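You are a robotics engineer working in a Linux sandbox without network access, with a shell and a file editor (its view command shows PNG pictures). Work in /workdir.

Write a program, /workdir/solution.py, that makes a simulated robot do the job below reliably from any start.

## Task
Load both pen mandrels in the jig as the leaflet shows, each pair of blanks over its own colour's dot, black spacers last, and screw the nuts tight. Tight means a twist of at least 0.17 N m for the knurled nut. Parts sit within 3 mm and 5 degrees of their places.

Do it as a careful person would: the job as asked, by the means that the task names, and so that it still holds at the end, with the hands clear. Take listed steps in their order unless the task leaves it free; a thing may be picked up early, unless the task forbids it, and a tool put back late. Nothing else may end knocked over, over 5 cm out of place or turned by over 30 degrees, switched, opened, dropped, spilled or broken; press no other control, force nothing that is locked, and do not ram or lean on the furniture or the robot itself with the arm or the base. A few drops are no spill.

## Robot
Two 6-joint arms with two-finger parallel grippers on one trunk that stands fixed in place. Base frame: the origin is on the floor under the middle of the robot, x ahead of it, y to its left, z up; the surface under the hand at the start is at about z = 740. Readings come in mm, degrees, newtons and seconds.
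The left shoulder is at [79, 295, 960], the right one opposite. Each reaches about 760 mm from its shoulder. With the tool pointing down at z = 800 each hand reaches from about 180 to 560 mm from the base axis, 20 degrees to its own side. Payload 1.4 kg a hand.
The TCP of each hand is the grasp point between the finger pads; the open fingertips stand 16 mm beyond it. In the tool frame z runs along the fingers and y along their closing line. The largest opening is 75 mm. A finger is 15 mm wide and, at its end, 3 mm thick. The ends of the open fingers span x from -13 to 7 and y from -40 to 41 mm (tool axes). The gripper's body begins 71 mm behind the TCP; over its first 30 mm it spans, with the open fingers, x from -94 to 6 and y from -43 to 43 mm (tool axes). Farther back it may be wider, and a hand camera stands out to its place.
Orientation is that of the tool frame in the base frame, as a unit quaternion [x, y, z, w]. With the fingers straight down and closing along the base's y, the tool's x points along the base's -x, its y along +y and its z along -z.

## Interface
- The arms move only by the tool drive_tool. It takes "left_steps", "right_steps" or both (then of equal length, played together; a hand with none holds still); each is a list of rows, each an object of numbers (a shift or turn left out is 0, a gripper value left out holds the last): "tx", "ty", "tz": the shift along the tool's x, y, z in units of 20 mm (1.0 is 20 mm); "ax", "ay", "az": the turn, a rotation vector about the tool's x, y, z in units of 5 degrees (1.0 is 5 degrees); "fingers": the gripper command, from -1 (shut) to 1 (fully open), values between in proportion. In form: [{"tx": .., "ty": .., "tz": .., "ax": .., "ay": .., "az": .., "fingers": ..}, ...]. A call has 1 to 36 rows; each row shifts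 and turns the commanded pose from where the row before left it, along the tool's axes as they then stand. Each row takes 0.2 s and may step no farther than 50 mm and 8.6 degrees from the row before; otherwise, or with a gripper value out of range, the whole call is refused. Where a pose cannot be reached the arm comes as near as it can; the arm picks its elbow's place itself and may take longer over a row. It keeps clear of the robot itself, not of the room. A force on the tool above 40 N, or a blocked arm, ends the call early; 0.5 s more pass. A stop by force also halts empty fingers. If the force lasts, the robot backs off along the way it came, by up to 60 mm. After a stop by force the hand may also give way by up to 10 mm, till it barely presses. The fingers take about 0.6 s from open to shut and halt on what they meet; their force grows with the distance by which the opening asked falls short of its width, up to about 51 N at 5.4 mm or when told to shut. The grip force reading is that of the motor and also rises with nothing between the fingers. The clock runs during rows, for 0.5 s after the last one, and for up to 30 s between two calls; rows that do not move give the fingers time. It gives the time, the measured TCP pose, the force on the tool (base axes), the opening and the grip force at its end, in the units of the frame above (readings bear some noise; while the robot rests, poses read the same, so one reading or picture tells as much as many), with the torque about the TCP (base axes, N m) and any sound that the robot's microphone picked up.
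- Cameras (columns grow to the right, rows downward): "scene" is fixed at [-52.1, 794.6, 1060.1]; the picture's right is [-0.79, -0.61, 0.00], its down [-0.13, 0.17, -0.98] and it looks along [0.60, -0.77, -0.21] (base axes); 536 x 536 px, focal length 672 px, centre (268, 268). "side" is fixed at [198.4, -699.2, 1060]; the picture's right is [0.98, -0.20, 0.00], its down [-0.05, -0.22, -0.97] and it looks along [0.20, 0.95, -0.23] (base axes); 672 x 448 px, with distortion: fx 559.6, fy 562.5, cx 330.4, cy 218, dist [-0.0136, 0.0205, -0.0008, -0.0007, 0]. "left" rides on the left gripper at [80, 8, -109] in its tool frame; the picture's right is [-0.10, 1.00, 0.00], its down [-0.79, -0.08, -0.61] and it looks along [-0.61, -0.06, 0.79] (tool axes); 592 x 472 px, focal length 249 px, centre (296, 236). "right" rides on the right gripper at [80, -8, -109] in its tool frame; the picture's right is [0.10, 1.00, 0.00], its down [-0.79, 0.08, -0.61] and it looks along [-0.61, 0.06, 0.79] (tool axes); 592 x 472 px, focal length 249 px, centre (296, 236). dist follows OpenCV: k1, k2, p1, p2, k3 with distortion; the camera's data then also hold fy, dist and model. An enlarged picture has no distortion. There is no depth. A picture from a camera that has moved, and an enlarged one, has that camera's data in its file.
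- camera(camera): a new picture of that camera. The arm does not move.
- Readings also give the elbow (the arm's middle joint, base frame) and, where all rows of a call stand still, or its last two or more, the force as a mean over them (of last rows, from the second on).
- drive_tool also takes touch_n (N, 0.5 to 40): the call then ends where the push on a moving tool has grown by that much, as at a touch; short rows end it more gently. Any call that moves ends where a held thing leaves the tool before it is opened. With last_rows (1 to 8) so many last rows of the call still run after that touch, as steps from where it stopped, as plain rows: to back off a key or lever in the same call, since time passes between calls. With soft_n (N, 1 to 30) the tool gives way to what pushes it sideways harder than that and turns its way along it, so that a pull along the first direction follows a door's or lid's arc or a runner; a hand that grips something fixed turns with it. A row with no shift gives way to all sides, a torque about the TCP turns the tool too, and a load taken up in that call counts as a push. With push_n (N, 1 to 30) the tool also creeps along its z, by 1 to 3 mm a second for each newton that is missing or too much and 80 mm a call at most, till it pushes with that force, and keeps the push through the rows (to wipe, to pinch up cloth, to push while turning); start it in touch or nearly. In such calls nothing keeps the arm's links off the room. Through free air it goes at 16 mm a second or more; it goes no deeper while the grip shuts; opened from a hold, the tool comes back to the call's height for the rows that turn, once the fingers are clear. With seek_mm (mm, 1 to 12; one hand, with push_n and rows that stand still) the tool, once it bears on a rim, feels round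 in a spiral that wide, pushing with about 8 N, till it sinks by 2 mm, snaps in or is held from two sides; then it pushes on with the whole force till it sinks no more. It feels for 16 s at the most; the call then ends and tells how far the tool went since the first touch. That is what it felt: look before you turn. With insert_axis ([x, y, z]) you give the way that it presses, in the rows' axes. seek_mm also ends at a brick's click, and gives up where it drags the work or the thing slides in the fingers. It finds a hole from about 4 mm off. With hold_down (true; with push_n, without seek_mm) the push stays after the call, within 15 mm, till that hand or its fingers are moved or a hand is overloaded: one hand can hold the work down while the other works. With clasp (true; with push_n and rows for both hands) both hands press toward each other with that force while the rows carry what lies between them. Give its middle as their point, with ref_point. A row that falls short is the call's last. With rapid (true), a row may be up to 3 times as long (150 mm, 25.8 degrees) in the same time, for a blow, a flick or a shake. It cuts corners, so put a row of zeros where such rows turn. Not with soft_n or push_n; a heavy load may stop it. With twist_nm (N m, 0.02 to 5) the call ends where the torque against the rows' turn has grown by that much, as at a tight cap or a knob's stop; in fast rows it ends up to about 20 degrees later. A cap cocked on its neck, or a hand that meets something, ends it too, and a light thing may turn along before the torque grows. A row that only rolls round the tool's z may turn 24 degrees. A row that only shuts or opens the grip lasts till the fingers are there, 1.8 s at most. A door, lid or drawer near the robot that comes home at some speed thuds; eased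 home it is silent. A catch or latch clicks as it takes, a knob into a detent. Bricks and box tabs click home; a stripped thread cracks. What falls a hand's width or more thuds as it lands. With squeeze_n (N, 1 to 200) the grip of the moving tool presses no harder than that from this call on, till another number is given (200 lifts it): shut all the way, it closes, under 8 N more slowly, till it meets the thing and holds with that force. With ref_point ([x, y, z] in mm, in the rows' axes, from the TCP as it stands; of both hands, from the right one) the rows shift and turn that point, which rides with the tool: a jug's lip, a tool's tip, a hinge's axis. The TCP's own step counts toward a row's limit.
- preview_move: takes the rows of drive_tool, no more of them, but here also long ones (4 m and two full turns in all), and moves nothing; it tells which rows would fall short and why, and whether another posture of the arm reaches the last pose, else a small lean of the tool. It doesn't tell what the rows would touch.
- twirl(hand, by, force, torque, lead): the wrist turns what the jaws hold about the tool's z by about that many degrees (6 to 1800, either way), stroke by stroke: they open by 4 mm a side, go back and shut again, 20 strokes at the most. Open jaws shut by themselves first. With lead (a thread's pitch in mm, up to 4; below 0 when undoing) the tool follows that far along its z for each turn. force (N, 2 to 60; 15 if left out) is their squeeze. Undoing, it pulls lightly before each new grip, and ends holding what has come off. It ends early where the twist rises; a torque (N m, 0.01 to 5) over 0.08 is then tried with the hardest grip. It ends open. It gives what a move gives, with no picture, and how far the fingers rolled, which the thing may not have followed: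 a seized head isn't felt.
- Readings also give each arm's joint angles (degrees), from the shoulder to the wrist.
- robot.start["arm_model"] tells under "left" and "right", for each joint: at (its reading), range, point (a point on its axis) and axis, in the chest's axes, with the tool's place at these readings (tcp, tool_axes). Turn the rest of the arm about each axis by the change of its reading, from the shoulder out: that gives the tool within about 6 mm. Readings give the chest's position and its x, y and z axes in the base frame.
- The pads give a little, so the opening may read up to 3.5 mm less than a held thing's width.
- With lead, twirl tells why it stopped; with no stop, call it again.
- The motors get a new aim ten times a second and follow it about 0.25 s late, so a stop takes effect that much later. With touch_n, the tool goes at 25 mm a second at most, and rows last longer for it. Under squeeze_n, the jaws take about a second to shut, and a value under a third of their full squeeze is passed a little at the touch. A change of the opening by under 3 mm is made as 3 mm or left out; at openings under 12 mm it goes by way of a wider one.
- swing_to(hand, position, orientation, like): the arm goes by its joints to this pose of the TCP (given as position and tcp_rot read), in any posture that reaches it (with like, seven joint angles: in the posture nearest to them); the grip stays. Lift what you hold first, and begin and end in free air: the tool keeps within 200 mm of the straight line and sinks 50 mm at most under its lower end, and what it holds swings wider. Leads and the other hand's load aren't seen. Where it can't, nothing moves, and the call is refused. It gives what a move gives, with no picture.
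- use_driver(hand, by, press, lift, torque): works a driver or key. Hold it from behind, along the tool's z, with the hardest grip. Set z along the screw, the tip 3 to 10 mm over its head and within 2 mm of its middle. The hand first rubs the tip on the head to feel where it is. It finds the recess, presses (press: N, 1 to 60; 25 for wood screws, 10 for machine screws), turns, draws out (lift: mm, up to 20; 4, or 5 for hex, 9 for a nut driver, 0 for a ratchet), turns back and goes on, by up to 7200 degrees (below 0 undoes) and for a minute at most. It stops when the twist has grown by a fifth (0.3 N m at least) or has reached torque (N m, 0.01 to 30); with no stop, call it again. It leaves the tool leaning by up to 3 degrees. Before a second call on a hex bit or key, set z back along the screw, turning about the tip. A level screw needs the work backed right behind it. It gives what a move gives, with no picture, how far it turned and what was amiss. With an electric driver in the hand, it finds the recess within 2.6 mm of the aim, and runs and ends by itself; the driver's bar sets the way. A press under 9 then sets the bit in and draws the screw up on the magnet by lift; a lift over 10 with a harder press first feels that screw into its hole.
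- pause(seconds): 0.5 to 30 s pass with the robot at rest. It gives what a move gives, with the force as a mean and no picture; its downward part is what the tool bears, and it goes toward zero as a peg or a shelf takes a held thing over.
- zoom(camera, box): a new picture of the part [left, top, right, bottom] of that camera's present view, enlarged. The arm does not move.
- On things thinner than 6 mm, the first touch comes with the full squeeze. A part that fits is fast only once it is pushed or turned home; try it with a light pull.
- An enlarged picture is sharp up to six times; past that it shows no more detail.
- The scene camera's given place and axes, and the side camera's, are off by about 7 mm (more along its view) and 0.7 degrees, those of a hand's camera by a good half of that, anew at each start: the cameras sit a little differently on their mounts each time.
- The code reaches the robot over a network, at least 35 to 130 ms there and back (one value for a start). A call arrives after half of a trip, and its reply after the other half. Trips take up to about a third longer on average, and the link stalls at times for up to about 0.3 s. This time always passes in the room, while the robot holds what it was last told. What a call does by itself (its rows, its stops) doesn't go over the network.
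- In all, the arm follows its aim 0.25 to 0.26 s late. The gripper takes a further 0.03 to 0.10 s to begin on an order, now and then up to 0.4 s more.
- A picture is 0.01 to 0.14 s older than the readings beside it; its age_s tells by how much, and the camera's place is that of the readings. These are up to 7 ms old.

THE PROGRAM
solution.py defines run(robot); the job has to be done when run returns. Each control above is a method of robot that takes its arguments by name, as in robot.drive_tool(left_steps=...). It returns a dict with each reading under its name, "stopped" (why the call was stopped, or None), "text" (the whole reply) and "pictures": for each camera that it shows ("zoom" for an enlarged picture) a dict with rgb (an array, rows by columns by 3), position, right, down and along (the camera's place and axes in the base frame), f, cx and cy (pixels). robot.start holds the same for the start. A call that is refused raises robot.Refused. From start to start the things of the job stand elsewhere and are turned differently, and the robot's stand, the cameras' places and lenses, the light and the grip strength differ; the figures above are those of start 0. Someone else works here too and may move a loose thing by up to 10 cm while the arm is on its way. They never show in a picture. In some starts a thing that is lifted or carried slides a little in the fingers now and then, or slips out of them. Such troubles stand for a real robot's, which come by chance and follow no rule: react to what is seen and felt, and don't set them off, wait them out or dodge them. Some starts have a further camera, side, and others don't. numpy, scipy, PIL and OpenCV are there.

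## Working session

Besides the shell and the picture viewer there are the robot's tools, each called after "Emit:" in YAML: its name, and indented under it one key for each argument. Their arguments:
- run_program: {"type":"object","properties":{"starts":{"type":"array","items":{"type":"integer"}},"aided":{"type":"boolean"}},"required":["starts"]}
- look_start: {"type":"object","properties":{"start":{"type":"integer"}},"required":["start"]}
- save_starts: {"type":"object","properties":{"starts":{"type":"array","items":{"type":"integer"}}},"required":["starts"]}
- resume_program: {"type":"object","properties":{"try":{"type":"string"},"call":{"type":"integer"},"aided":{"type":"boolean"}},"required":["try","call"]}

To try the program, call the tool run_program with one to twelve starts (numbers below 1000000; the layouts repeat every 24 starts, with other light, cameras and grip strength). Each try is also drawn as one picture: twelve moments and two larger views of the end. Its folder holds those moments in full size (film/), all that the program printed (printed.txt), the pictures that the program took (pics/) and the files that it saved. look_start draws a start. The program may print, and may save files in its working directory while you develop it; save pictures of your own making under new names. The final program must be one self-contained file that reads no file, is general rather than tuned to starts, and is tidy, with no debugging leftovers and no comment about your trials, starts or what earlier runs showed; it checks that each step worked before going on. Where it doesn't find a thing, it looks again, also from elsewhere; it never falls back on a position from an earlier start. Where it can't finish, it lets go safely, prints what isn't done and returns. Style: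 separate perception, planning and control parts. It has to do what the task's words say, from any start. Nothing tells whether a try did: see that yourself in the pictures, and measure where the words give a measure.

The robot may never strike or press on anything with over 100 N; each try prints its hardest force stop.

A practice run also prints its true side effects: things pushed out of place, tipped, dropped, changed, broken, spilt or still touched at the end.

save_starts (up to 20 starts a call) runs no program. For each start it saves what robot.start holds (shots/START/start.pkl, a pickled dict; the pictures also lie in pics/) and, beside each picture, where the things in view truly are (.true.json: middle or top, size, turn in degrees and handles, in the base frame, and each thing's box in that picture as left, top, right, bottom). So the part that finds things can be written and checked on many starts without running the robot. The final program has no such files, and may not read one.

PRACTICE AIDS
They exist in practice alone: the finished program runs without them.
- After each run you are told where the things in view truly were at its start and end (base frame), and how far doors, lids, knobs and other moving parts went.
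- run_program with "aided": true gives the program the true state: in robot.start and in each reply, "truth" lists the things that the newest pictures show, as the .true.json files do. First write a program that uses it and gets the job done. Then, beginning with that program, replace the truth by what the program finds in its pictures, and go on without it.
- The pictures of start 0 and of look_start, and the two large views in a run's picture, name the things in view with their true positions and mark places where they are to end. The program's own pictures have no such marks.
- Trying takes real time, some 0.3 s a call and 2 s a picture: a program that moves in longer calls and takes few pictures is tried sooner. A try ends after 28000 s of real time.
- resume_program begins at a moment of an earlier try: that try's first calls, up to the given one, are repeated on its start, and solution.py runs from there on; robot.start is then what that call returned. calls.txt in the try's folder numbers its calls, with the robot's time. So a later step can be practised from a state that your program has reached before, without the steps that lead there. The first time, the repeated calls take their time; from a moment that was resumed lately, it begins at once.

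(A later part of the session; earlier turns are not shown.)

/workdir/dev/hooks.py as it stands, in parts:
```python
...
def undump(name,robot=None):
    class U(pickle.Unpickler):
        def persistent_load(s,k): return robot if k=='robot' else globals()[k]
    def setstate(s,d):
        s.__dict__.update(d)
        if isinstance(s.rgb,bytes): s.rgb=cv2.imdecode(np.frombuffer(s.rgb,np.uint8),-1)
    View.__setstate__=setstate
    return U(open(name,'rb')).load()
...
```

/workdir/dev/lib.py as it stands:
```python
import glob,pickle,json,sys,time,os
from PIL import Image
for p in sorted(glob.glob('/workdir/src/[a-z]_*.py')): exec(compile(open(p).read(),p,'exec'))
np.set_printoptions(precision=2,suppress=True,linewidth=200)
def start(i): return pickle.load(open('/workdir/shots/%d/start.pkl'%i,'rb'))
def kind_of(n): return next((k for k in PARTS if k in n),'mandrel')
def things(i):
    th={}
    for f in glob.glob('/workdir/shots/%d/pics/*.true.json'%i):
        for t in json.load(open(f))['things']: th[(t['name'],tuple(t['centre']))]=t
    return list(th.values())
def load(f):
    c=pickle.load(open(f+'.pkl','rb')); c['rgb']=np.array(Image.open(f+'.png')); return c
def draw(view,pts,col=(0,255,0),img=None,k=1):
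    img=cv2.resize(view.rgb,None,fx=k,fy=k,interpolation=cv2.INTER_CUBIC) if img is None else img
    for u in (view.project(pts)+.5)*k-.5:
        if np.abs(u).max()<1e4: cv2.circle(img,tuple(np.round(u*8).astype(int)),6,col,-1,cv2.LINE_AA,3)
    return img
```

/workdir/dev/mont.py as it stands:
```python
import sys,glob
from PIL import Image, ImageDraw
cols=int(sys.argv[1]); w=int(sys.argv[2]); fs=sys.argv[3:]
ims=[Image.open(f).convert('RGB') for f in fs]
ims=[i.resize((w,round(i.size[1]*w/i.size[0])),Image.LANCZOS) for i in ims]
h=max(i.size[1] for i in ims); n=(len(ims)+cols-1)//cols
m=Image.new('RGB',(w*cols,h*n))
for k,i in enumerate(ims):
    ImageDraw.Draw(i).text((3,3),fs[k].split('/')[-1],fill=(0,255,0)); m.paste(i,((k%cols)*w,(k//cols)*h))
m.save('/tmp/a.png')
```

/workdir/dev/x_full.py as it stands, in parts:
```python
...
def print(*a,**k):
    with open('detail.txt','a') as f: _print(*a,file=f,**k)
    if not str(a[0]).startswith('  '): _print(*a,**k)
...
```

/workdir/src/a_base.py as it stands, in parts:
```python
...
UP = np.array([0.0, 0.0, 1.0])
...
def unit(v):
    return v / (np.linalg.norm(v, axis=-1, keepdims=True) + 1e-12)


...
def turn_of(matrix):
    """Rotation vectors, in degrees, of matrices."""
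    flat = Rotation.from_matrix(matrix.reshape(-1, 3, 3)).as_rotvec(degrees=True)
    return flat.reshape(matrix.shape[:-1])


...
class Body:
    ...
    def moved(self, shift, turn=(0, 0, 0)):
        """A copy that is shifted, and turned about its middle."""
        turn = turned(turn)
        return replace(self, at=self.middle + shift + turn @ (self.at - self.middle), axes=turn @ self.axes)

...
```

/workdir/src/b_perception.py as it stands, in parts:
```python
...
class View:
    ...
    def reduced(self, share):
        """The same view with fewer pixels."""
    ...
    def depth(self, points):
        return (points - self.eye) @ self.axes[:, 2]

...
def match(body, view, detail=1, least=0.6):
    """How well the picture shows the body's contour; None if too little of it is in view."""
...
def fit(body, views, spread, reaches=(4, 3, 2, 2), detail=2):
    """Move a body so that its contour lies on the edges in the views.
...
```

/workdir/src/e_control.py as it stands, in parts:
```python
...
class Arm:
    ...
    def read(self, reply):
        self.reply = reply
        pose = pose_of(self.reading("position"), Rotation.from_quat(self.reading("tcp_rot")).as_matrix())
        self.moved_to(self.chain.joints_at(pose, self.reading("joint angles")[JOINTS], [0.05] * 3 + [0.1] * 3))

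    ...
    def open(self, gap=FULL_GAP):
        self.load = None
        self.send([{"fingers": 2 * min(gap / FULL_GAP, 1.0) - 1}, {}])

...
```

Emit:
run_program:
  starts: [0,1,2,3]

```text
start 0: the program ran to its end; ended at 1244 s after 695 calls; force stops 0; side effects: none; picture: runs/034_start0/film.png
truly, at the start (base frame, mm): pen mandrel middle [486.0, 350.0, 871.0], turned -90.0 degrees; steel bushing middle [390.0, 17.0, 745.0], turned -148.0 degrees; purple pen blank middle [404.0, 116.0, 765.0], turned -113.0 degrees; brass bushing middle [403.0, -38.0, 746.0], turned -87.0 degrees; purple pen blank middle [300.0, 341.0, 765.0], turned -142.0 degrees; steel bushing middle [318.0, -14.0, 745.0], turned 45.0 degrees; black spacer middle [289.0, -52.0, 748.0], turned -99.0 degrees; pen mandrel middle [554.0, 350.0, 871.0], turned -90.0 degrees; steel bushing middle [366.0, -24.0, 745.0], turned 74.0 degrees; yellow pen blank middle [395.0, 262.0, 765.0], turned 150.0 degrees; brass bushing middle [395.0, 177.0, 746.0], turned -77.0 degrees; yellow pen blank middle [338.0, 39.0, 765.0], turned -7.0 degrees; steel bushing middle [334.0, 80.0, 745.0], turned -108.0 degrees; black spacer middle [454.0, -39.0, 748.0], turned -95.0 degrees; knurled nut middle [298.0, -175.0, 745.0], turned 119.0 degrees; knurled nut middle [407.0, -80.0, 745.0], turned -141.0 degrees
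truly, at the end (base frame, mm): pen mandrel middle [490.0, 45.0, 871.0], turned -148.0 degrees; steel bushing middle [490.0, 155.0, 952.0], turned -130.0 degrees; purple pen blank middle [490.0, 155.0, 860.0], turned -97.0 degrees; brass bushing middle [490.0, 155.0, 891.0], turned -51.0 degrees; purple pen blank middle [490.0, 155.0, 922.0], turned -96.0 degrees; steel bushing middle [490.0, 45.0, 952.0], turned 65.0 degrees; black spacer middle [490.0, 45.0, 966.0], turned -80.0 degrees; pen mandrel middle [490.0, 155.0, 871.0], turned -94.0 degrees; steel bushing middle [490.0, 45.0, 829.0], turned 83.0 degrees; yellow pen blank middle [490.0, 45.0, 860.0], turned 154.0 degrees; brass bushing middle [490.0, 45.0, 891.0], turned -86.0 degrees; yellow pen blank middle [490.0, 45.0, 922.0], turned 90.0 degrees; steel bushing middle [490.0, 155.0, 829.0], turned -61.0 degrees; black spacer middle [490.0, 155.0, 966.0], turned -95.0 degrees; knurled nut middle [298.0, -175.0, 745.0], turned 119.0 degrees; knurled nut middle [490.0, 155.0, 985.0], turned 165.0 degrees
Setback: the steel is not seen in the hand.
Trying again: the steel is not seen in the hand.
Setback: the nut is not seen where it should be.
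Setback: the left arm can't go straight to its goal.
Not done: a part was not found.
calls 695 t 1244 real 493 [7, 7] [False, False]

start 1: the program ran to its end; ended at 446 s after 208 calls; force stops 0; side effects: pm bush2a is still touched; picture: runs/034_start1/film.png
truly, at the start (base frame, mm): pen mandrel middle [486.0, 250.0, 871.0], turned -90.0 degrees; steel bushing middle [405.0, -113.0, 745.0], turned -97.0 degrees; purple pen blank middle [593.0, 15.0, 765.0], turned -11.0 degrees; brass bushing middle [404.0, -44.0, 746.0], turned -16.0 degrees; purple pen blank middle [385.0, 220.0, 765.0], turned -44.0 degrees; steel bushing middle [393.0, 95.0, 745.0], turned 90.0 degrees; black spacer middle [444.0, -259.0, 748.0], turned 51.0 degrees; pen mandrel middle [554.0, 250.0, 871.0], turned -90.0 degrees; steel bushing middle [303.0, -62.0, 745.0], turned -12.0 degrees; yellow pen blank middle [443.0, -153.0, 765.0], turned 100.0 degrees; brass bushing middle [344.0, -154.0, 746.0], turned -154.0 degrees; yellow pen blank middle [405.0, 56.0, 765.0], turned -41.0 degrees; steel bushing middle [578.0, -23.0, 745.0], turned -145.0 degrees; black spacer middle [386.0, -186.0, 748.0], turned 126.0 degrees; knurled nut middle [435.0, -208.0, 745.0], turned -114.0 degrees; knurled nut middle [281.0, -286.0, 745.0], turned 158.0 degrees
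truly, at the end (base frame, mm): pen mandrel middle [490.0, 55.0, 871.0], turned -91.0 degrees; steel bushing middle [405.0, -113.0, 745.0], turned -97.0 degrees; purple pen blank middle [593.0, 15.0, 765.0], turned -11.0 degrees; brass bushing middle [404.0, -44.0, 746.0], turned -16.0 degrees; purple pen blank middle [385.0, 220.0, 765.0], turned -44.0 degrees; steel bushing middle [393.0, 95.0, 745.0], turned 90.0 degrees; black spacer middle [444.0, -259.0, 748.0], turned 51.0 degrees; pen mandrel middle [490.0, -55.0, 871.0], turned -150.0 degrees; steel bushing middle [215.0, -553.0, 1043.0], turned -129.0 degrees; yellow pen blank middle [443.0, -153.0, 765.0], turned 100.0 degrees; brass bushing middle [344.0, -154.0, 746.0], turned -154.0 degrees; yellow pen blank middle [405.0, 56.0, 765.0], turned -41.0 degrees; steel bushing middle [578.0, -23.0, 745.0], turned -145.0 degrees; black spacer middle [386.0, -186.0, 748.0], turned 126.0 degrees; knurled nut middle [435.0, -208.0, 745.0], turned -114.0 degrees; knurled nut middle [281.0, -286.0, 745.0], turned 158.0 degrees
Setback: the steel is not seen where it should be.
Setback: the steel is not seen in the hand.
Not done: the steel is not seen in the hand.
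calls 208 t 446 real 166 [1, 1] [False, False]

start 2: the program ran to its end; ended at 1802 s after 1006 calls; force stops 0; side effects: none; picture: runs/034_start2/film.png
truly, at the start (base frame, mm): pen mandrel middle [436.0, 250.0, 871.0], turned -90.0 degrees; steel bushing middle [307.0, -233.0, 745.0], turned -101.0 degrees; purple pen blank middle [306.0, 4.0, 765.0], turned -99.0 degrees; brass bushing middle [552.0, 95.0, 746.0], turned -155.0 degrees; purple pen blank middle [369.0, 164.0, 765.0], turned -127.0 degrees; steel bushing middle [313.0, 54.0, 745.0], turned 170.0 degrees; black spacer middle [245.0, -203.0, 748.0], turned 44.0 degrees; pen mandrel middle [504.0, 250.0, 871.0], turned -90.0 degrees; steel bushing middle [597.0, -10.0, 745.0], turned 73.0 degrees; yellow pen blank middle [236.0, 223.0, 765.0], turned 7.0 degrees; brass bushing middle [429.0, -140.0, 746.0], turned -136.0 degrees; yellow pen blank middle [295.0, 164.0, 765.0], turned 106.0 degrees; steel bushing middle [523.0, -44.0, 745.0], turned 120.0 degrees; black spacer middle [351.0, -213.0, 748.0], turned 166.0 degrees; knurled nut middle [308.0, -171.0, 745.0], turned -172.0 degrees; knurled nut middle [560.0, -227.0, 745.0], turned -99.0 degrees
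truly, at the end (base frame, mm): pen mandrel middle [440.0, -55.0, 871.0], turned -150.0 degrees; steel bushing middle [440.0, 55.0, 829.0], turned -58.0 degrees; purple pen blank middle [440.0, 55.0, 922.0], turned -180.0 degrees; brass bushing middle [440.0, -55.0, 880.0], turned 164.0 degrees; purple pen blank middle [440.0, 55.0, 860.0], turned -93.0 degrees; steel bushing middle [420.0, -14.0, 813.0], turned -161.0 degrees; black spacer middle [440.0, -55.0, 955.0], turned 85.0 degrees; pen mandrel middle [440.0, 55.0, 871.0], turned -154.0 degrees; steel bushing middle [440.0, -55.0, 941.0], turned 53.0 degrees; yellow pen blank middle [440.0, -55.0, 849.0], turned -90.0 degrees; brass bushing middle [440.0, 55.0, 891.0], turned -117.0 degrees; yellow pen blank middle [440.0, -55.0, 911.0], turned 1.0 degrees; steel bushing middle [440.0, 55.0, 952.0], turned 69.0 degrees; black spacer middle [440.0, 55.0, 966.0], turned 163.0 degrees; knurled nut middle [440.0, 55.0, 985.0], turned 147.0 degrees; knurled nut middle [560.0, -227.0, 745.0], turned -99.0 degrees
Trying again: the steel is not seen in the hand.
Setback: the right arm was stopped: out of reach.
Setback: the right arm has no free way.
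Setback: the left arm has no free way.
Setback: the left arm has no free way.
Setback: the nut is not seen where it should be.
Setback: the left arm has no free way.
Setback: the nut is not seen where it should be.
Setback: the left arm has no free way.
Setback: the left arm can't go straight to its goal.
Not done: a part was not found.
calls 1006 t 1802 real 710 [7, 7] [False, False]

start 3: the program ran to its end; ended at 405 s after 194 calls; force stops 0; side effects: pm bush2e is still touched; picture: runs/034_start3/film.png
truly, at the start (base frame, mm): pen mandrel middle [486.0, 200.0, 871.0], turned -90.0 degrees; steel bushing middle [608.0, -274.0, 745.0], turned 39.0 degrees; purple pen blank middle [623.0, 215.0, 765.0], turned -19.0 degrees; brass bushing middle [594.0, 17.0, 746.0], turned -144.0 degrees; purple pen blank middle [522.0, 104.0, 765.0], turned -113.0 degrees; steel bushing middle [398.0, -51.0, 745.0], turned 32.0 degrees; black spacer middle [369.0, -306.0, 748.0], turned -65.0 degrees; pen mandrel middle [554.0, 200.0, 871.0], turned -90.0 degrees; steel bushing middle [634.0, 51.0, 745.0], turned -38.0 degrees; yellow pen blank middle [390.0, -99.0, 765.0], turned 171.0 degrees; brass bushing middle [276.0, -91.0, 746.0], turned -77.0 degrees; yellow pen blank middle [316.0, 188.0, 765.0], turned 6.0 degrees; steel bushing middle [441.0, -264.0, 745.0], turned 129.0 degrees; black spacer middle [569.0, -230.0, 748.0], turned 178.0 degrees; knurled nut middle [306.0, -233.0, 745.0], turned 23.0 degrees; knurled nut middle [422.0, -214.0, 745.0], turned 133.0 degrees
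truly, at the end (base frame, mm): pen mandrel middle [490.0, 5.0, 871.0], turned -90.0 degrees; steel bushing middle [608.0, -274.0, 745.0], turned 39.0 degrees; purple pen blank middle [623.0, 215.0, 765.0], turned -19.0 degrees; brass bushing middle [594.0, 17.0, 746.0], turned -144.0 degrees; purple pen blank middle [522.0, 104.0, 765.0], turned -113.0 degrees; steel bushing middle [398.0, -51.0, 745.0], turned 32.0 degrees; black spacer middle [369.0, -306.0, 748.0], turned -65.0 degrees; pen mandrel middle [490.0, -105.0, 871.0], turned -150.0 degrees; steel bushing middle [634.0, 51.0, 745.0], turned -38.0 degrees; yellow pen blank middle [390.0, -99.0, 765.0], turned 171.0 degrees; brass bushing middle [276.0, -91.0, 746.0], turned -77.0 degrees; yellow pen blank middle [316.0, 188.0, 765.0], turned 6.0 degrees; steel bushing middle [196.0, -556.0, 1042.0], turned 54.0 degrees; black spacer middle [569.0, -230.0, 748.0], turned 178.0 degrees; knurled nut middle [306.0, -233.0, 745.0], turned 23.0 degrees; knurled nut middle [422.0, -214.0, 745.0], turned 133.0 degrees
Setback: the steel is not seen in the hand.
Not done: the steel is not seen in the hand.
calls 194 t 404 real 154 [1, 1] [False, False]
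```

```bash
cd /workdir && cat > dev/det.sh <<'E'
#!/bin/bash
grep -v '^ *\(File\|~\|\^\|raise\|<run\|self\.\|fix =\|found =\|return\|arm\.\|$\)' /workdir/runs/$1/detail.txt | sed 's/  */ /g; s/ lean 0.0 askew 0.0//; s/\[ /[/g; s/ \]/]/g' | cut -c1-150
E
chmod +x dev/det.sh; dev/det.sh 034_start1; dev/det.sh 034_start3; cd runs; python3 ../dev/mont.py 5 360 $(ls 034_start1/see_*.jpg | tail -10) $(ls 034_start3/see_*.jpg | tail -10)
```

```text
 > mandrel [487. 245.] l tilt 62 az 160.0 340.0 cost 5.1 purple call 71 see 0 t 167
 load [-0.6 -0.1 1.2] [0.2 0.6 -0.] 0.82
 load [-0.2 -0.1 0.1] [-0. 0.1 0.] 0.80
 > mandrel [559. 249.] l tilt 62 az 190.0 310.0 cost 5.7 yellow call 108 see 7 t 244
 load [-0.5 -1.3 1.5] [-0.2 -0.4 0.] 0.72
 load [-1. 1.7 0.5] [0.2 0.1 0.] 0.70
 > steel [300. -65.] r tilt 45 az 50.0 30.0 cost 4.9 yellow call 145 see 14 t 314
Setback: the steel is not seen where it should be.
 (worker.take_mandrel if body.kind == "mandrel" else worker.take_part)(body, transfer.grip, transfer.taking)
 fixes = [self.look(part, 9, turning)]
 call 154 see 15
 > steel [300. -65.] r tilt 45 az 50.0 30.0 cost 4.9 yellow call 177 see 15 t 393
 pick [1. 1.18 1.72]
Setback: the steel is not seen in the hand.
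 call 198 see 21
Not done: the steel is not seen in the hand.
calls 208 t 446 real 166 [1, 1] [False, False]
 > mandrel [491. 204.] l tilt 62 az 340.0 340.0 cost 5.2 purple call 94 see 0 t 217
 load [0.6 -0. 1.6] [-0. -0.4 0.] 0.78
 load [0.2 0.1 0.] [0.1 0.1 0.] 0.77
 > mandrel [559. 204.] l tilt 62 az 10.0 310.0 cost 6.3 yellow call 124 see 7 t 274
 load [-0.8 -0.9 1.6] [-0.3 0.1 0.1] 0.75
 load [-0.9 1.7 0.4] [0.5 0.1 0.1] 0.76
 > steel [450. -260.] r tilt 45 az 10.0 30.0 cost 4.9 yellow call 166 see 14 t 351
 pick [2.41 -0.26 0.79]
Setback: the steel is not seen in the hand.
 call 185 see 20
Not done: the steel is not seen in the hand.
calls 194 t 404 real 154 [1, 1] [False, False]
```

View /tmp/a.png

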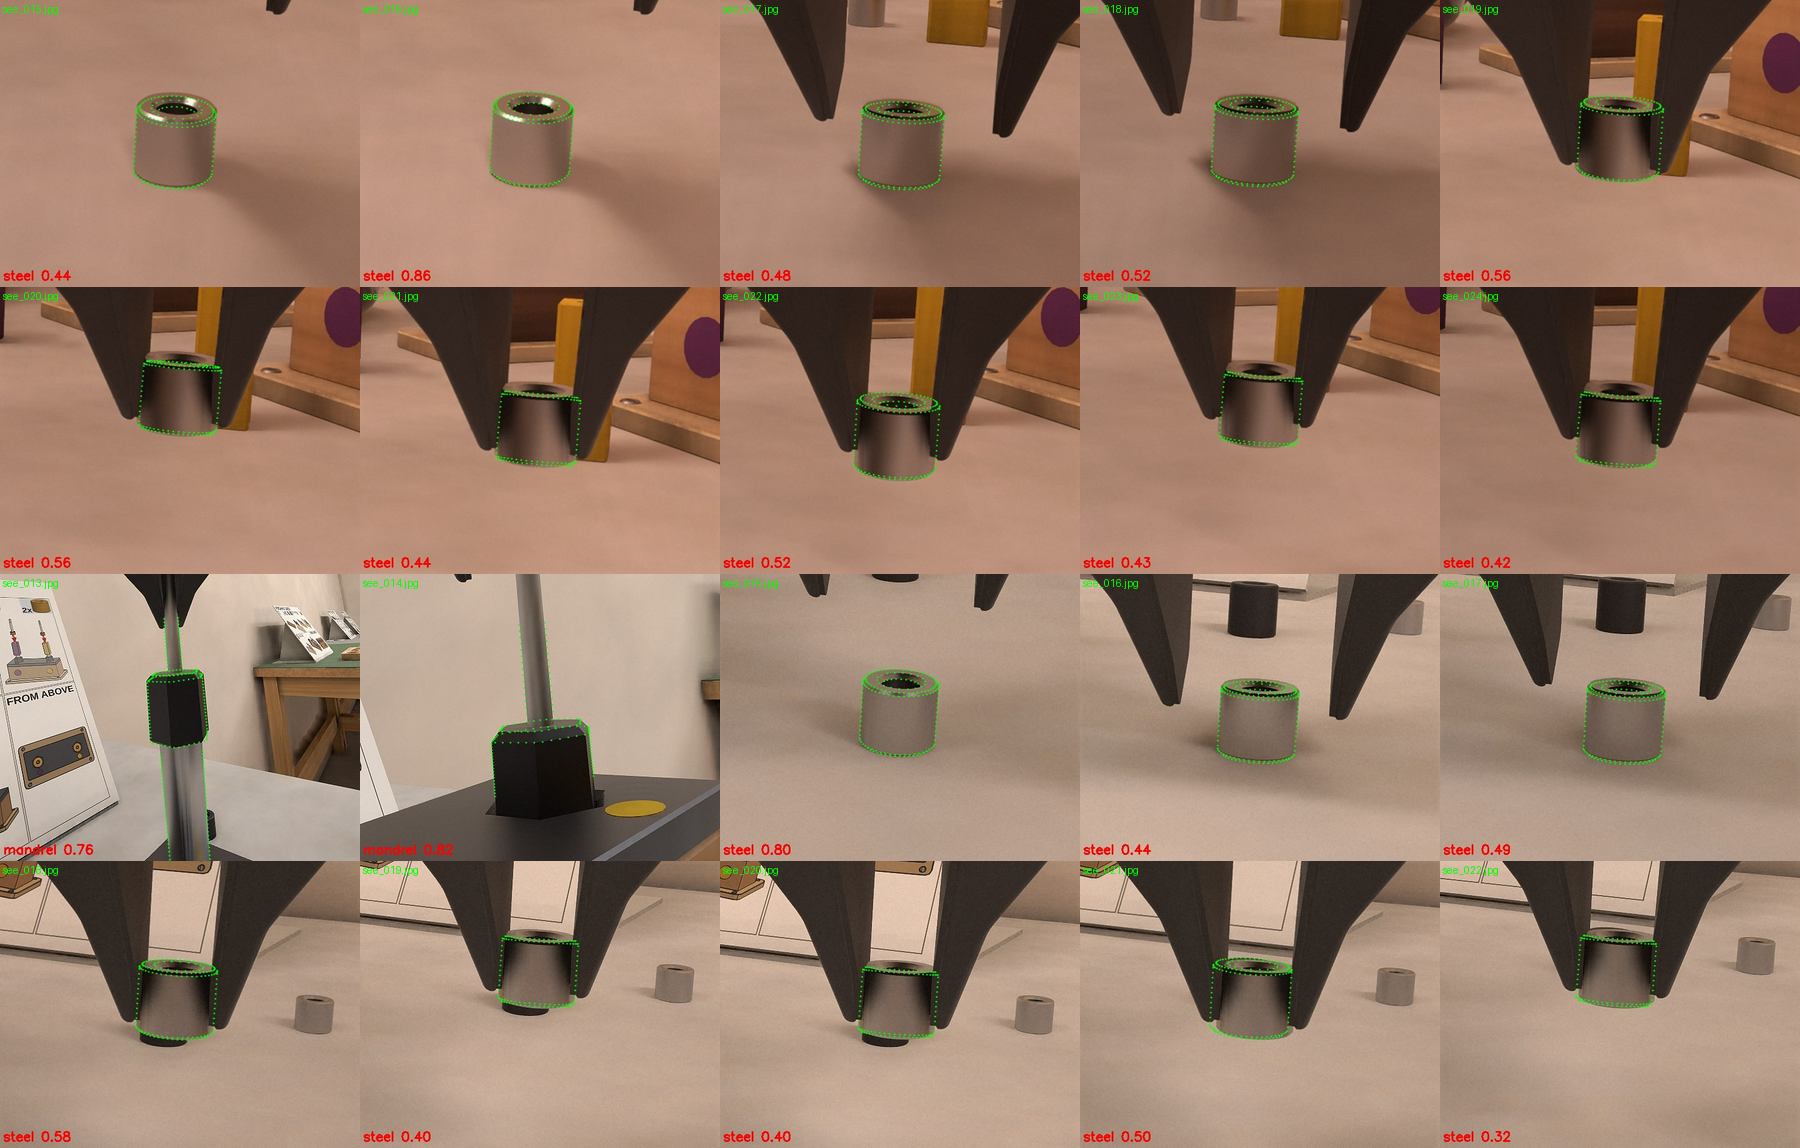

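```bash
cd /workdir && cat > dev/ev_part.py <<'E'
exec(open('/workdir/dev/lib.py').read()); _l=locate; exec(open('/workdir/dev/hooks.py').read()); locate=_l
L=[(f[-1],)+l[1:] for f in sys.argv[1:] for l in undump(f+'/sees.pkl') if l[2].kind in ('steel','brass','spacer','nut') and l[5][0]<10 and np.linalg.norm(l[5][1])<1]
def multi(g,v,tip,rounds=2):
    best=g; ray=unit(g.middle-v.eye)
    for r in range(rounds):
        base=best
        for dz,dd in product((-.5,0,.5),(-2.5,0,2.5)):
            h=fit(base.moved(v.axes[:,1]*dz+dd*ray),[v],[3,3,3,tip,tip,0],(4,3,2,2),3); h.score=match(h,v,3,.5) or 0
            if h.score>best.score: best=h
    return best
R={}
for r,n,b,f,v,a,k in L:
    held=a[0]==6 and b.at[2]>755; grp=b.kind+(' held' if held else ' rod' if b.at[2]>790 else ' near' if a[0]==5 else ' far')
    g=multi(f,v,0); h=multi(f,v,1.5); ray=unit(f.middle-v.eye); side=unit(np.cross(UP,ray)); c=v.reduced(2.5*v.depth(h.middle)/v.focal)
    R.setdefault(grp,[]).append([f.score,g.score,h.score,match(h,c,2) or 0,(f.middle-h.middle)@ray,(g.middle-h.middle)@ray,turn_of(h.axes@b.axes.T)@side,(h.middle-b.middle)@ray])
for g in sorted(R):
    A=np.array(R[g]); print('%-12s %2d'%(g,len(A)),'mean',A[:,:4].mean(0),'min',A[:,:4].min(0),'depth vs free',np.sqrt((A[:,4:6]**2).mean(0)),'tilt %.1f+-%.1f'%(A[:,6].mean(),A[:,6].std()),'vs prior %.1f+-%.1f'%(A[:,7].mean(),A[:,7].std()))
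E
time python3 dev/ev_part.py runs/032_start0 runs/034_start?
```

```text
brass far     6 mean [0.89 0.89 0.9  0.77] min [0.87 0.87 0.87 0.75] depth vs free [0.13 0.17] tilt 0.1+-0.1 vs prior 0.6+-1.0
brass held   12 mean [0.64 0.64 0.64 0.52] min [0.03 0.07 0.08 0.1 ] depth vs free [0.66 1.52] tilt 0.1+-0.2 vs prior 0.1+-1.2
brass near   11 mean [0.88 0.88 0.88 0.7 ] min [0.84 0.84 0.85 0.66] depth vs free [0.12 0.12] tilt -0.0+-0.1 vs prior -0.1+-0.2
brass rod     5 mean [0.63 0.64 0.64 0.48] min [0.59 0.59 0.59 0.41] depth vs free [0.09 0.62] tilt 0.0+-0.1 vs prior 0.4+-1.6
nut far       5 mean [0.57 0.78 0.78 0.72] min [0.33 0.77 0.77 0.7 ] depth vs free [1.52 0.24] tilt 0.5+-0.2 vs prior 0.5+-0.3
nut held      4 mean [0.67 0.68 0.69 0.65] min [0.63 0.64 0.66 0.62] depth vs free [0.48 0.5 ] tilt 0.2+-0.2 vs prior -0.3+-0.2
nut near      3 mean [0.8  0.8  0.81 0.72] min [0.77 0.77 0.79 0.7 ] depth vs free [0.07 0.25] tilt 0.3+-0.3 vs prior -0.1+-0.1
spacer far    4 mean [0.88 0.88 0.88 0.83] min [0.87 0.87 0.87 0.8 ] depth vs free [0.03 0.03] tilt 0.2+-0.1 vs prior 0.7+-0.5
spacer held   8 mean [0.68 0.69 0.69 0.64] min [0.62 0.68 0.68 0.55] depth vs free [0.06 0.06] tilt 0.0+-0.1 vs prior 0.1+-0.3
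spacer near   8 mean [0.85 0.85 0.85 0.77] min [0.83 0.83 0.83 0.72] depth vs free [0.05 0.05] tilt 0.1+-0.1 vs prior 0.1+-0.2
spacer rod    4 mean [0.7  0.7  0.7  0.69] min [0.67 0.67 0.67 0.65] depth vs free [0.11 0.19] tilt 0.1+-0.1 vs prior 0.1+-1.2
steel far    15 mean [0.79 0.82 0.82 0.67] min [0.44 0.78 0.78 0.45] depth vs free [0.86 0.18] tilt 0.1+-0.2 vs prior -0.2+-1.0
steel held   31 mean [0.6  0.61 0.62 0.44] min [0.42 0.43 0.44 0.29] depth vs free [1.11 1.19] tilt -0.1+-0.6 vs prior -0.1+-1.4
steel near   20 mean [0.49 0.82 0.82 0.49] min [0.38 0.73 0.74 0.36] depth vs free [1.27 0.15] tilt -0.1+-0.1 vs prior -0.0+-0.6
steel rod    10 mean [0.53 0.53 0.53 0.34] min [0.23 0.27 0.27 0.15] depth vs free [1.73 1.28] tilt -0.0+-0.3 vs prior -1.4+-1.3
real	0m27.121s
user	0m25.108s
sys	0m1.979s
```

```bash
cd /workdir && dev/det.sh 034_start0 | sed -n '5,200p'
```

```text
 load [0.8 -0.7 2.7] [-0.1 0.1 -0.] 0.83
 load [0.3 0.3 -0.] [0.2 0.1 -0.1] 0.75
 > steel [361. -22.] r tilt 45 az 40.0 40.0 cost 5.2 yellow call 148 see 14 t 303
 pick [1.32 0.96 0.82]
Setback: the steel is not seen in the hand.
 call 165 see 19
 load [-0.1 -0.2 -0.1] [0. 0. -0.] 0.63
 > steel [360. -21.] r tilt 45 az 40.0 40.0 cost 5.1 yellow call 174 see 21 t 350
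 pick [0.25 0.65 0.81]
 load [-0.4 -0.2 0.1] [0. -0. -0.1] 0.62
 load [-0.1 -0.1 0.] [-0. 0. -0.] 0.66
 engage -0.4 [-0.17 -0.38 -8.29] [0.1 -0.3 0.2]
 lowered 106 of 168 [0.1 0.4 -0.4]
 seated 0.63 bare -0.02 [0.18 -0.6 2.13] yaw 0
 > steel [329. 82.] l tilt 45 az 290.0 340.0 cost 5.4 purple call 200 see 30 t 388
 pick [0.92 -1.26 1.05]
 load [-0.5 0.2 1.] [-0. 0.1 -0.1] 0.66
 load [0.1 0. -0.] [-0. 0. -0.1] 0.63
 engage -0.4 [-0.52 0.58 -8.6] [0.6 -0.2 -0.1]
 lowered 110 of 168 [0.5 0.2 -0.9]
 seated 0.54 bare 0.03 [-0.04 0.16 1.68] yaw -40
 > purple [399. 117.] l tilt 48 az 270.0 0.0 cost 5.1 purple call 228 see 38 t 442
 pick [1.59 0.89 1.03]
 load [0.1 -0.7 1.8] [-0.3 0.6 -0.1] 0.93
 load [0.1 -0. -0.1] [0.1 0.7 -0.] 0.95
 engage -0.4 [0.51 -1.16 -9.15] [-0.7 -0.1 0.4 0.3 0.1 0.1]
 lowered 129 of 157 [0.1 -0. -0.7]
 seated 0.82 bare 0.00 [-1.41 -0.21 2.06] yaw -2
 > yellow [390. 263.] l tilt 48 az 0.0 0.0 cost 6.3 yellow call 264 see 49 t 493
 pick [-0.17 0.42 0.63]
 load [0.5 -0.1 1.4] [0.2 -0.2 -0.1] 0.94
 load [0.2 0.1 0.] [0.1 -0.2 -0.1] 0.95
 engage -0.4 [-0.35 -1.09 -9.18] [-0.3 0.3]
 lowered 127 of 157 [0.2 0.9 -1.]
 seated 0.42 bare 0.09 [6.13 2.65 -0.26] yaw -1
 > brass [390. 178.] l tilt 45 az 340.0 330.0 cost 4.9 yellow call 287 see 56 t 533
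 pick [0.45 0.42 1.36]
 load [-0.3 -0.3 0.8] [-0.1 0. -0.] 0.69
 load [0.4 -0.1 -0.1] [-0.1 0. -0.] 0.74
 engage -0.4 [-0.7 0.25 -9.86] [0.3 -0.2 0.1]
 lowered 101 of 107 [-0.1 0.5 -1.]
 seated 0.59 bare 0.08 [-1.21 0.25 1.67] yaw -10
 > brass [398. -36.] l tilt 45 az 300.0 340.0 cost 5.1 purple call 314 see 65 t 577
 pick [0.68 0.14 0.85]
 load [-0.4 -0. 0.] [-0.1 0.1 -0.1] 0.75
 load [0.1 -0. -0.] [0. -0. -0.] 0.68
 engage -0.4 [0.75 -0.61 -7.74] [-0.1 0.1]
 lowered 101 of 107 [-1. -0.4 -0.6]
 seated 0.66 bare 0.18 [-0.38 0.66 1.61] yaw 40
 > purple [295. 342.] l tilt 48 az 270.0 0.0 cost 6.3 purple call 341 see 73 t 617
 pick [-0.23 -0.85 0.16]
 load [-0.1 -0.4 1.1] [0.2 -0.1 -0.1] 0.91
 load [0.5 -0. -0.] [0. -0.3 -0.1] 0.95
 engage -0.4 [1.23 -0.59 -7.42] [-0.1 0.1]
 lowered 93 of 95 [-0.4 -0.5 -1.6]
 seated 0.98 bare -0.02 [-0.89 0.09 1.66] yaw -3
 > yellow [333. 41.] l tilt 48 az 180.0 0.0 cost 6.4 yellow call 364 see 80 t 660
 pick [0.26 -0.44 0.58]
 load [-0.6 -0.4 1.1] [-0. 0.1 -0.] 0.95
 load [0.4 0. -2.5] [0.1 -0.7 -0.] 0.97
 engage -0.4 [0.75 -0.12 -12.04] [-0.3 0.9 -1.8 0.7 -0.6]
 lowered 93 of 95 [0.1 0.2 -1.2]
 seated 0.95 bare 0.03 [0.16 0.14 2.32] yaw -1
 > steel [313. -13.] l tilt 45 az 310.0 330.0 cost 4.9 yellow call 405 see 91 t 722
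 pick [1. -1.03 0.44]
 load [-0.3 -0.2 1.3] [-0.1 0.1 -0.1] 0.72
 load [-0.2 0. 0.1] [-0. 0. -0.] 0.69
 engage -0.4 [0.02 0.03 -7.95] [3.3 -0.2 -0.4 -0.4]
 lowered 39 of 45 [-0.5 -0.5 0.1]
 seated 0.53 bare 0.22 [-0.23 1.18 2.22] yaw 20
 > steel [385. 18.] l tilt 45 az 320.0 340.0 cost 4.9 purple call 435 see 100 t 766
 pick [0.6 -0.24 0.32]
 load [-0.1 -0.3 1.4] [-0. 0. -0.1] 0.63
Trying again: the steel is not seen in the hand.
 load [1.4 -0.7 -0.9] [3.5 8.5 0.] 0.47
 engage -0.4 [-0.1 -0.66 -7.71] [0.1 -0.2 -0. 0. 0.2 0.1]
 lowered 39 of 45 [-4.5 2.1 -15.8]
 seated 0.57 bare 0.05 [0.74 0.51 1.56] yaw 20
 > spacer [284. -50.] l tilt 45 az 310.0 330.0 cost 4.9 yellow call 502 see 117 t 853
 pick [0.23 -0.73 1.4]
 load [-0.1 -0.5 0.8] [-0.1 0. -0.1] 0.68
 load [-0.1 0. 0.] [-0.1 0.1 -0.1] 0.68
 engage -0.4 [-0.37 -0.4 -8.31] [0.1 0.1 0. -0.1]
 lowered 32 of 34 [-0.9 -0.3 -0.4]
 seated 0.69 bare 0.05 [0.34 -0.14 1.59] yaw 20
 > spacer [449. -37.] l tilt 45 az 340.0 340.0 cost 5.0 purple call 532 see 127 t 896
 pick [0.21 2.08 -1.67]
 load [0.2 -0.9 0.9] [-0.1 -0. 0.] 0.62
 load [0.2 0.4 -0.] [-0. 0.1 0.] 0.69
 engage -0.4 [1.25 0. -8.23] [-0.3 0.2]
 lowered 32 of 34 [-0.8 0.3 -1.6]
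 seated 0.68 bare 0.04 [1.35 0.43 1.33] yaw 0
 > nut [401. -78.] l tilt 45 az 320.0 40.0 cost 4.8 purple call 553 see 134 t 930
Setback: the nut is not seen where it should be.
 (worker.take_mandrel if body.kind == "mandrel" else worker.take_part)(body, transfer.grip, transfer.taking)
 fixes = [self.look(part, 9, turning)]
 call 558 see 135
 > nut [402. -78.] l tilt 45 az 320.0 40.0 cost 4.8 purple call 580 see 135 t 986
 pick [-0.05 0.41 0.16]
 load [-0.3 -0.3 0.8] [-0.1 0. -0.1] 0.67
 load [0.1 0.1 -0.] [0.1 -0. -0.1] 0.63
 engage -0.4 [-0.41 -0.34 -6.62] [5.8 -0.4 -0.3 -0.3]
Setback: the left arm can't go straight to its goal.
 call 612 see 143
Not done: a part was not found.
calls 695 t 1244 real 493 [7, 7] [False, False]
```

```bash
cd /workdir; ls; wc -l src/*.py; ls dev; ls runs | tail -20
```

```text
dev
pics
runs
see_001.jpg
see_002.jpg
see_003.jpg
see_004.jpg
see_005.jpg
see_006.jpg
see_007.jpg
see_008.jpg
see_009.jpg
see_010.jpg
see_011.jpg
see_012.jpg
see_013.jpg
see_014.jpg
see_015.jpg
see_016.jpg
see_017.jpg
see_018.jpg
see_019.jpg
see_020.jpg
see_021.jpg
see_022.jpg
see_023.jpg
see_024.jpg
see_025.jpg
see_026.jpg
see_027.jpg
see_028.jpg
see_029.jpg
see_030.jpg
see_031.jpg
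see_032.jpg
see_033.jpg
see_034.jpg
see_035.jpg
see_036.jpg
see_037.jpg
see_038.jpg
see_039.jpg
see_040.jpg
see_041.jpg
shots
solution.py
src
start0
   179 src/a_base.py
   674 src/b_perception.py
   213 src/c_calibration.py
   556 src/d_planning.py
   263 src/e_control.py
   139 src/f_survey.py
   330 src/g_skills.py
    82 src/h_job.py
  2436 total
base.py
build.py
det.sh
ds.py
ev_blank.py
ev_det.py
ev_floor.py
ev_fric.py
ev_hand.py
ev_lean.py
ev_map.py
ev_part.py
ev_plan.py
ev_play.py
ev_see.py
ev_shape.py
ev_survey.py
ev_tip.py
ev_why.py
hooks.py
kin.py
last.sh
lib.py
mont.py
per.py
pnp.pkl
sh_survey.py
sub.py
x_full.py
x_hand.py
x_m1.py
x_m2.py
x_n1.py
x_play.py
x_pulse.py
x_settle.py
x_survey.py
x_sync.py
018_start0
019_start0
020_start0
021_start0
022_start0
023_start0
024_start0
025_start0
026_start0
027_start0
028_start0
029_start0
030_start0
031_start0
032_start0
033_start0
034_start0
034_start1
034_start2
034_start3
```

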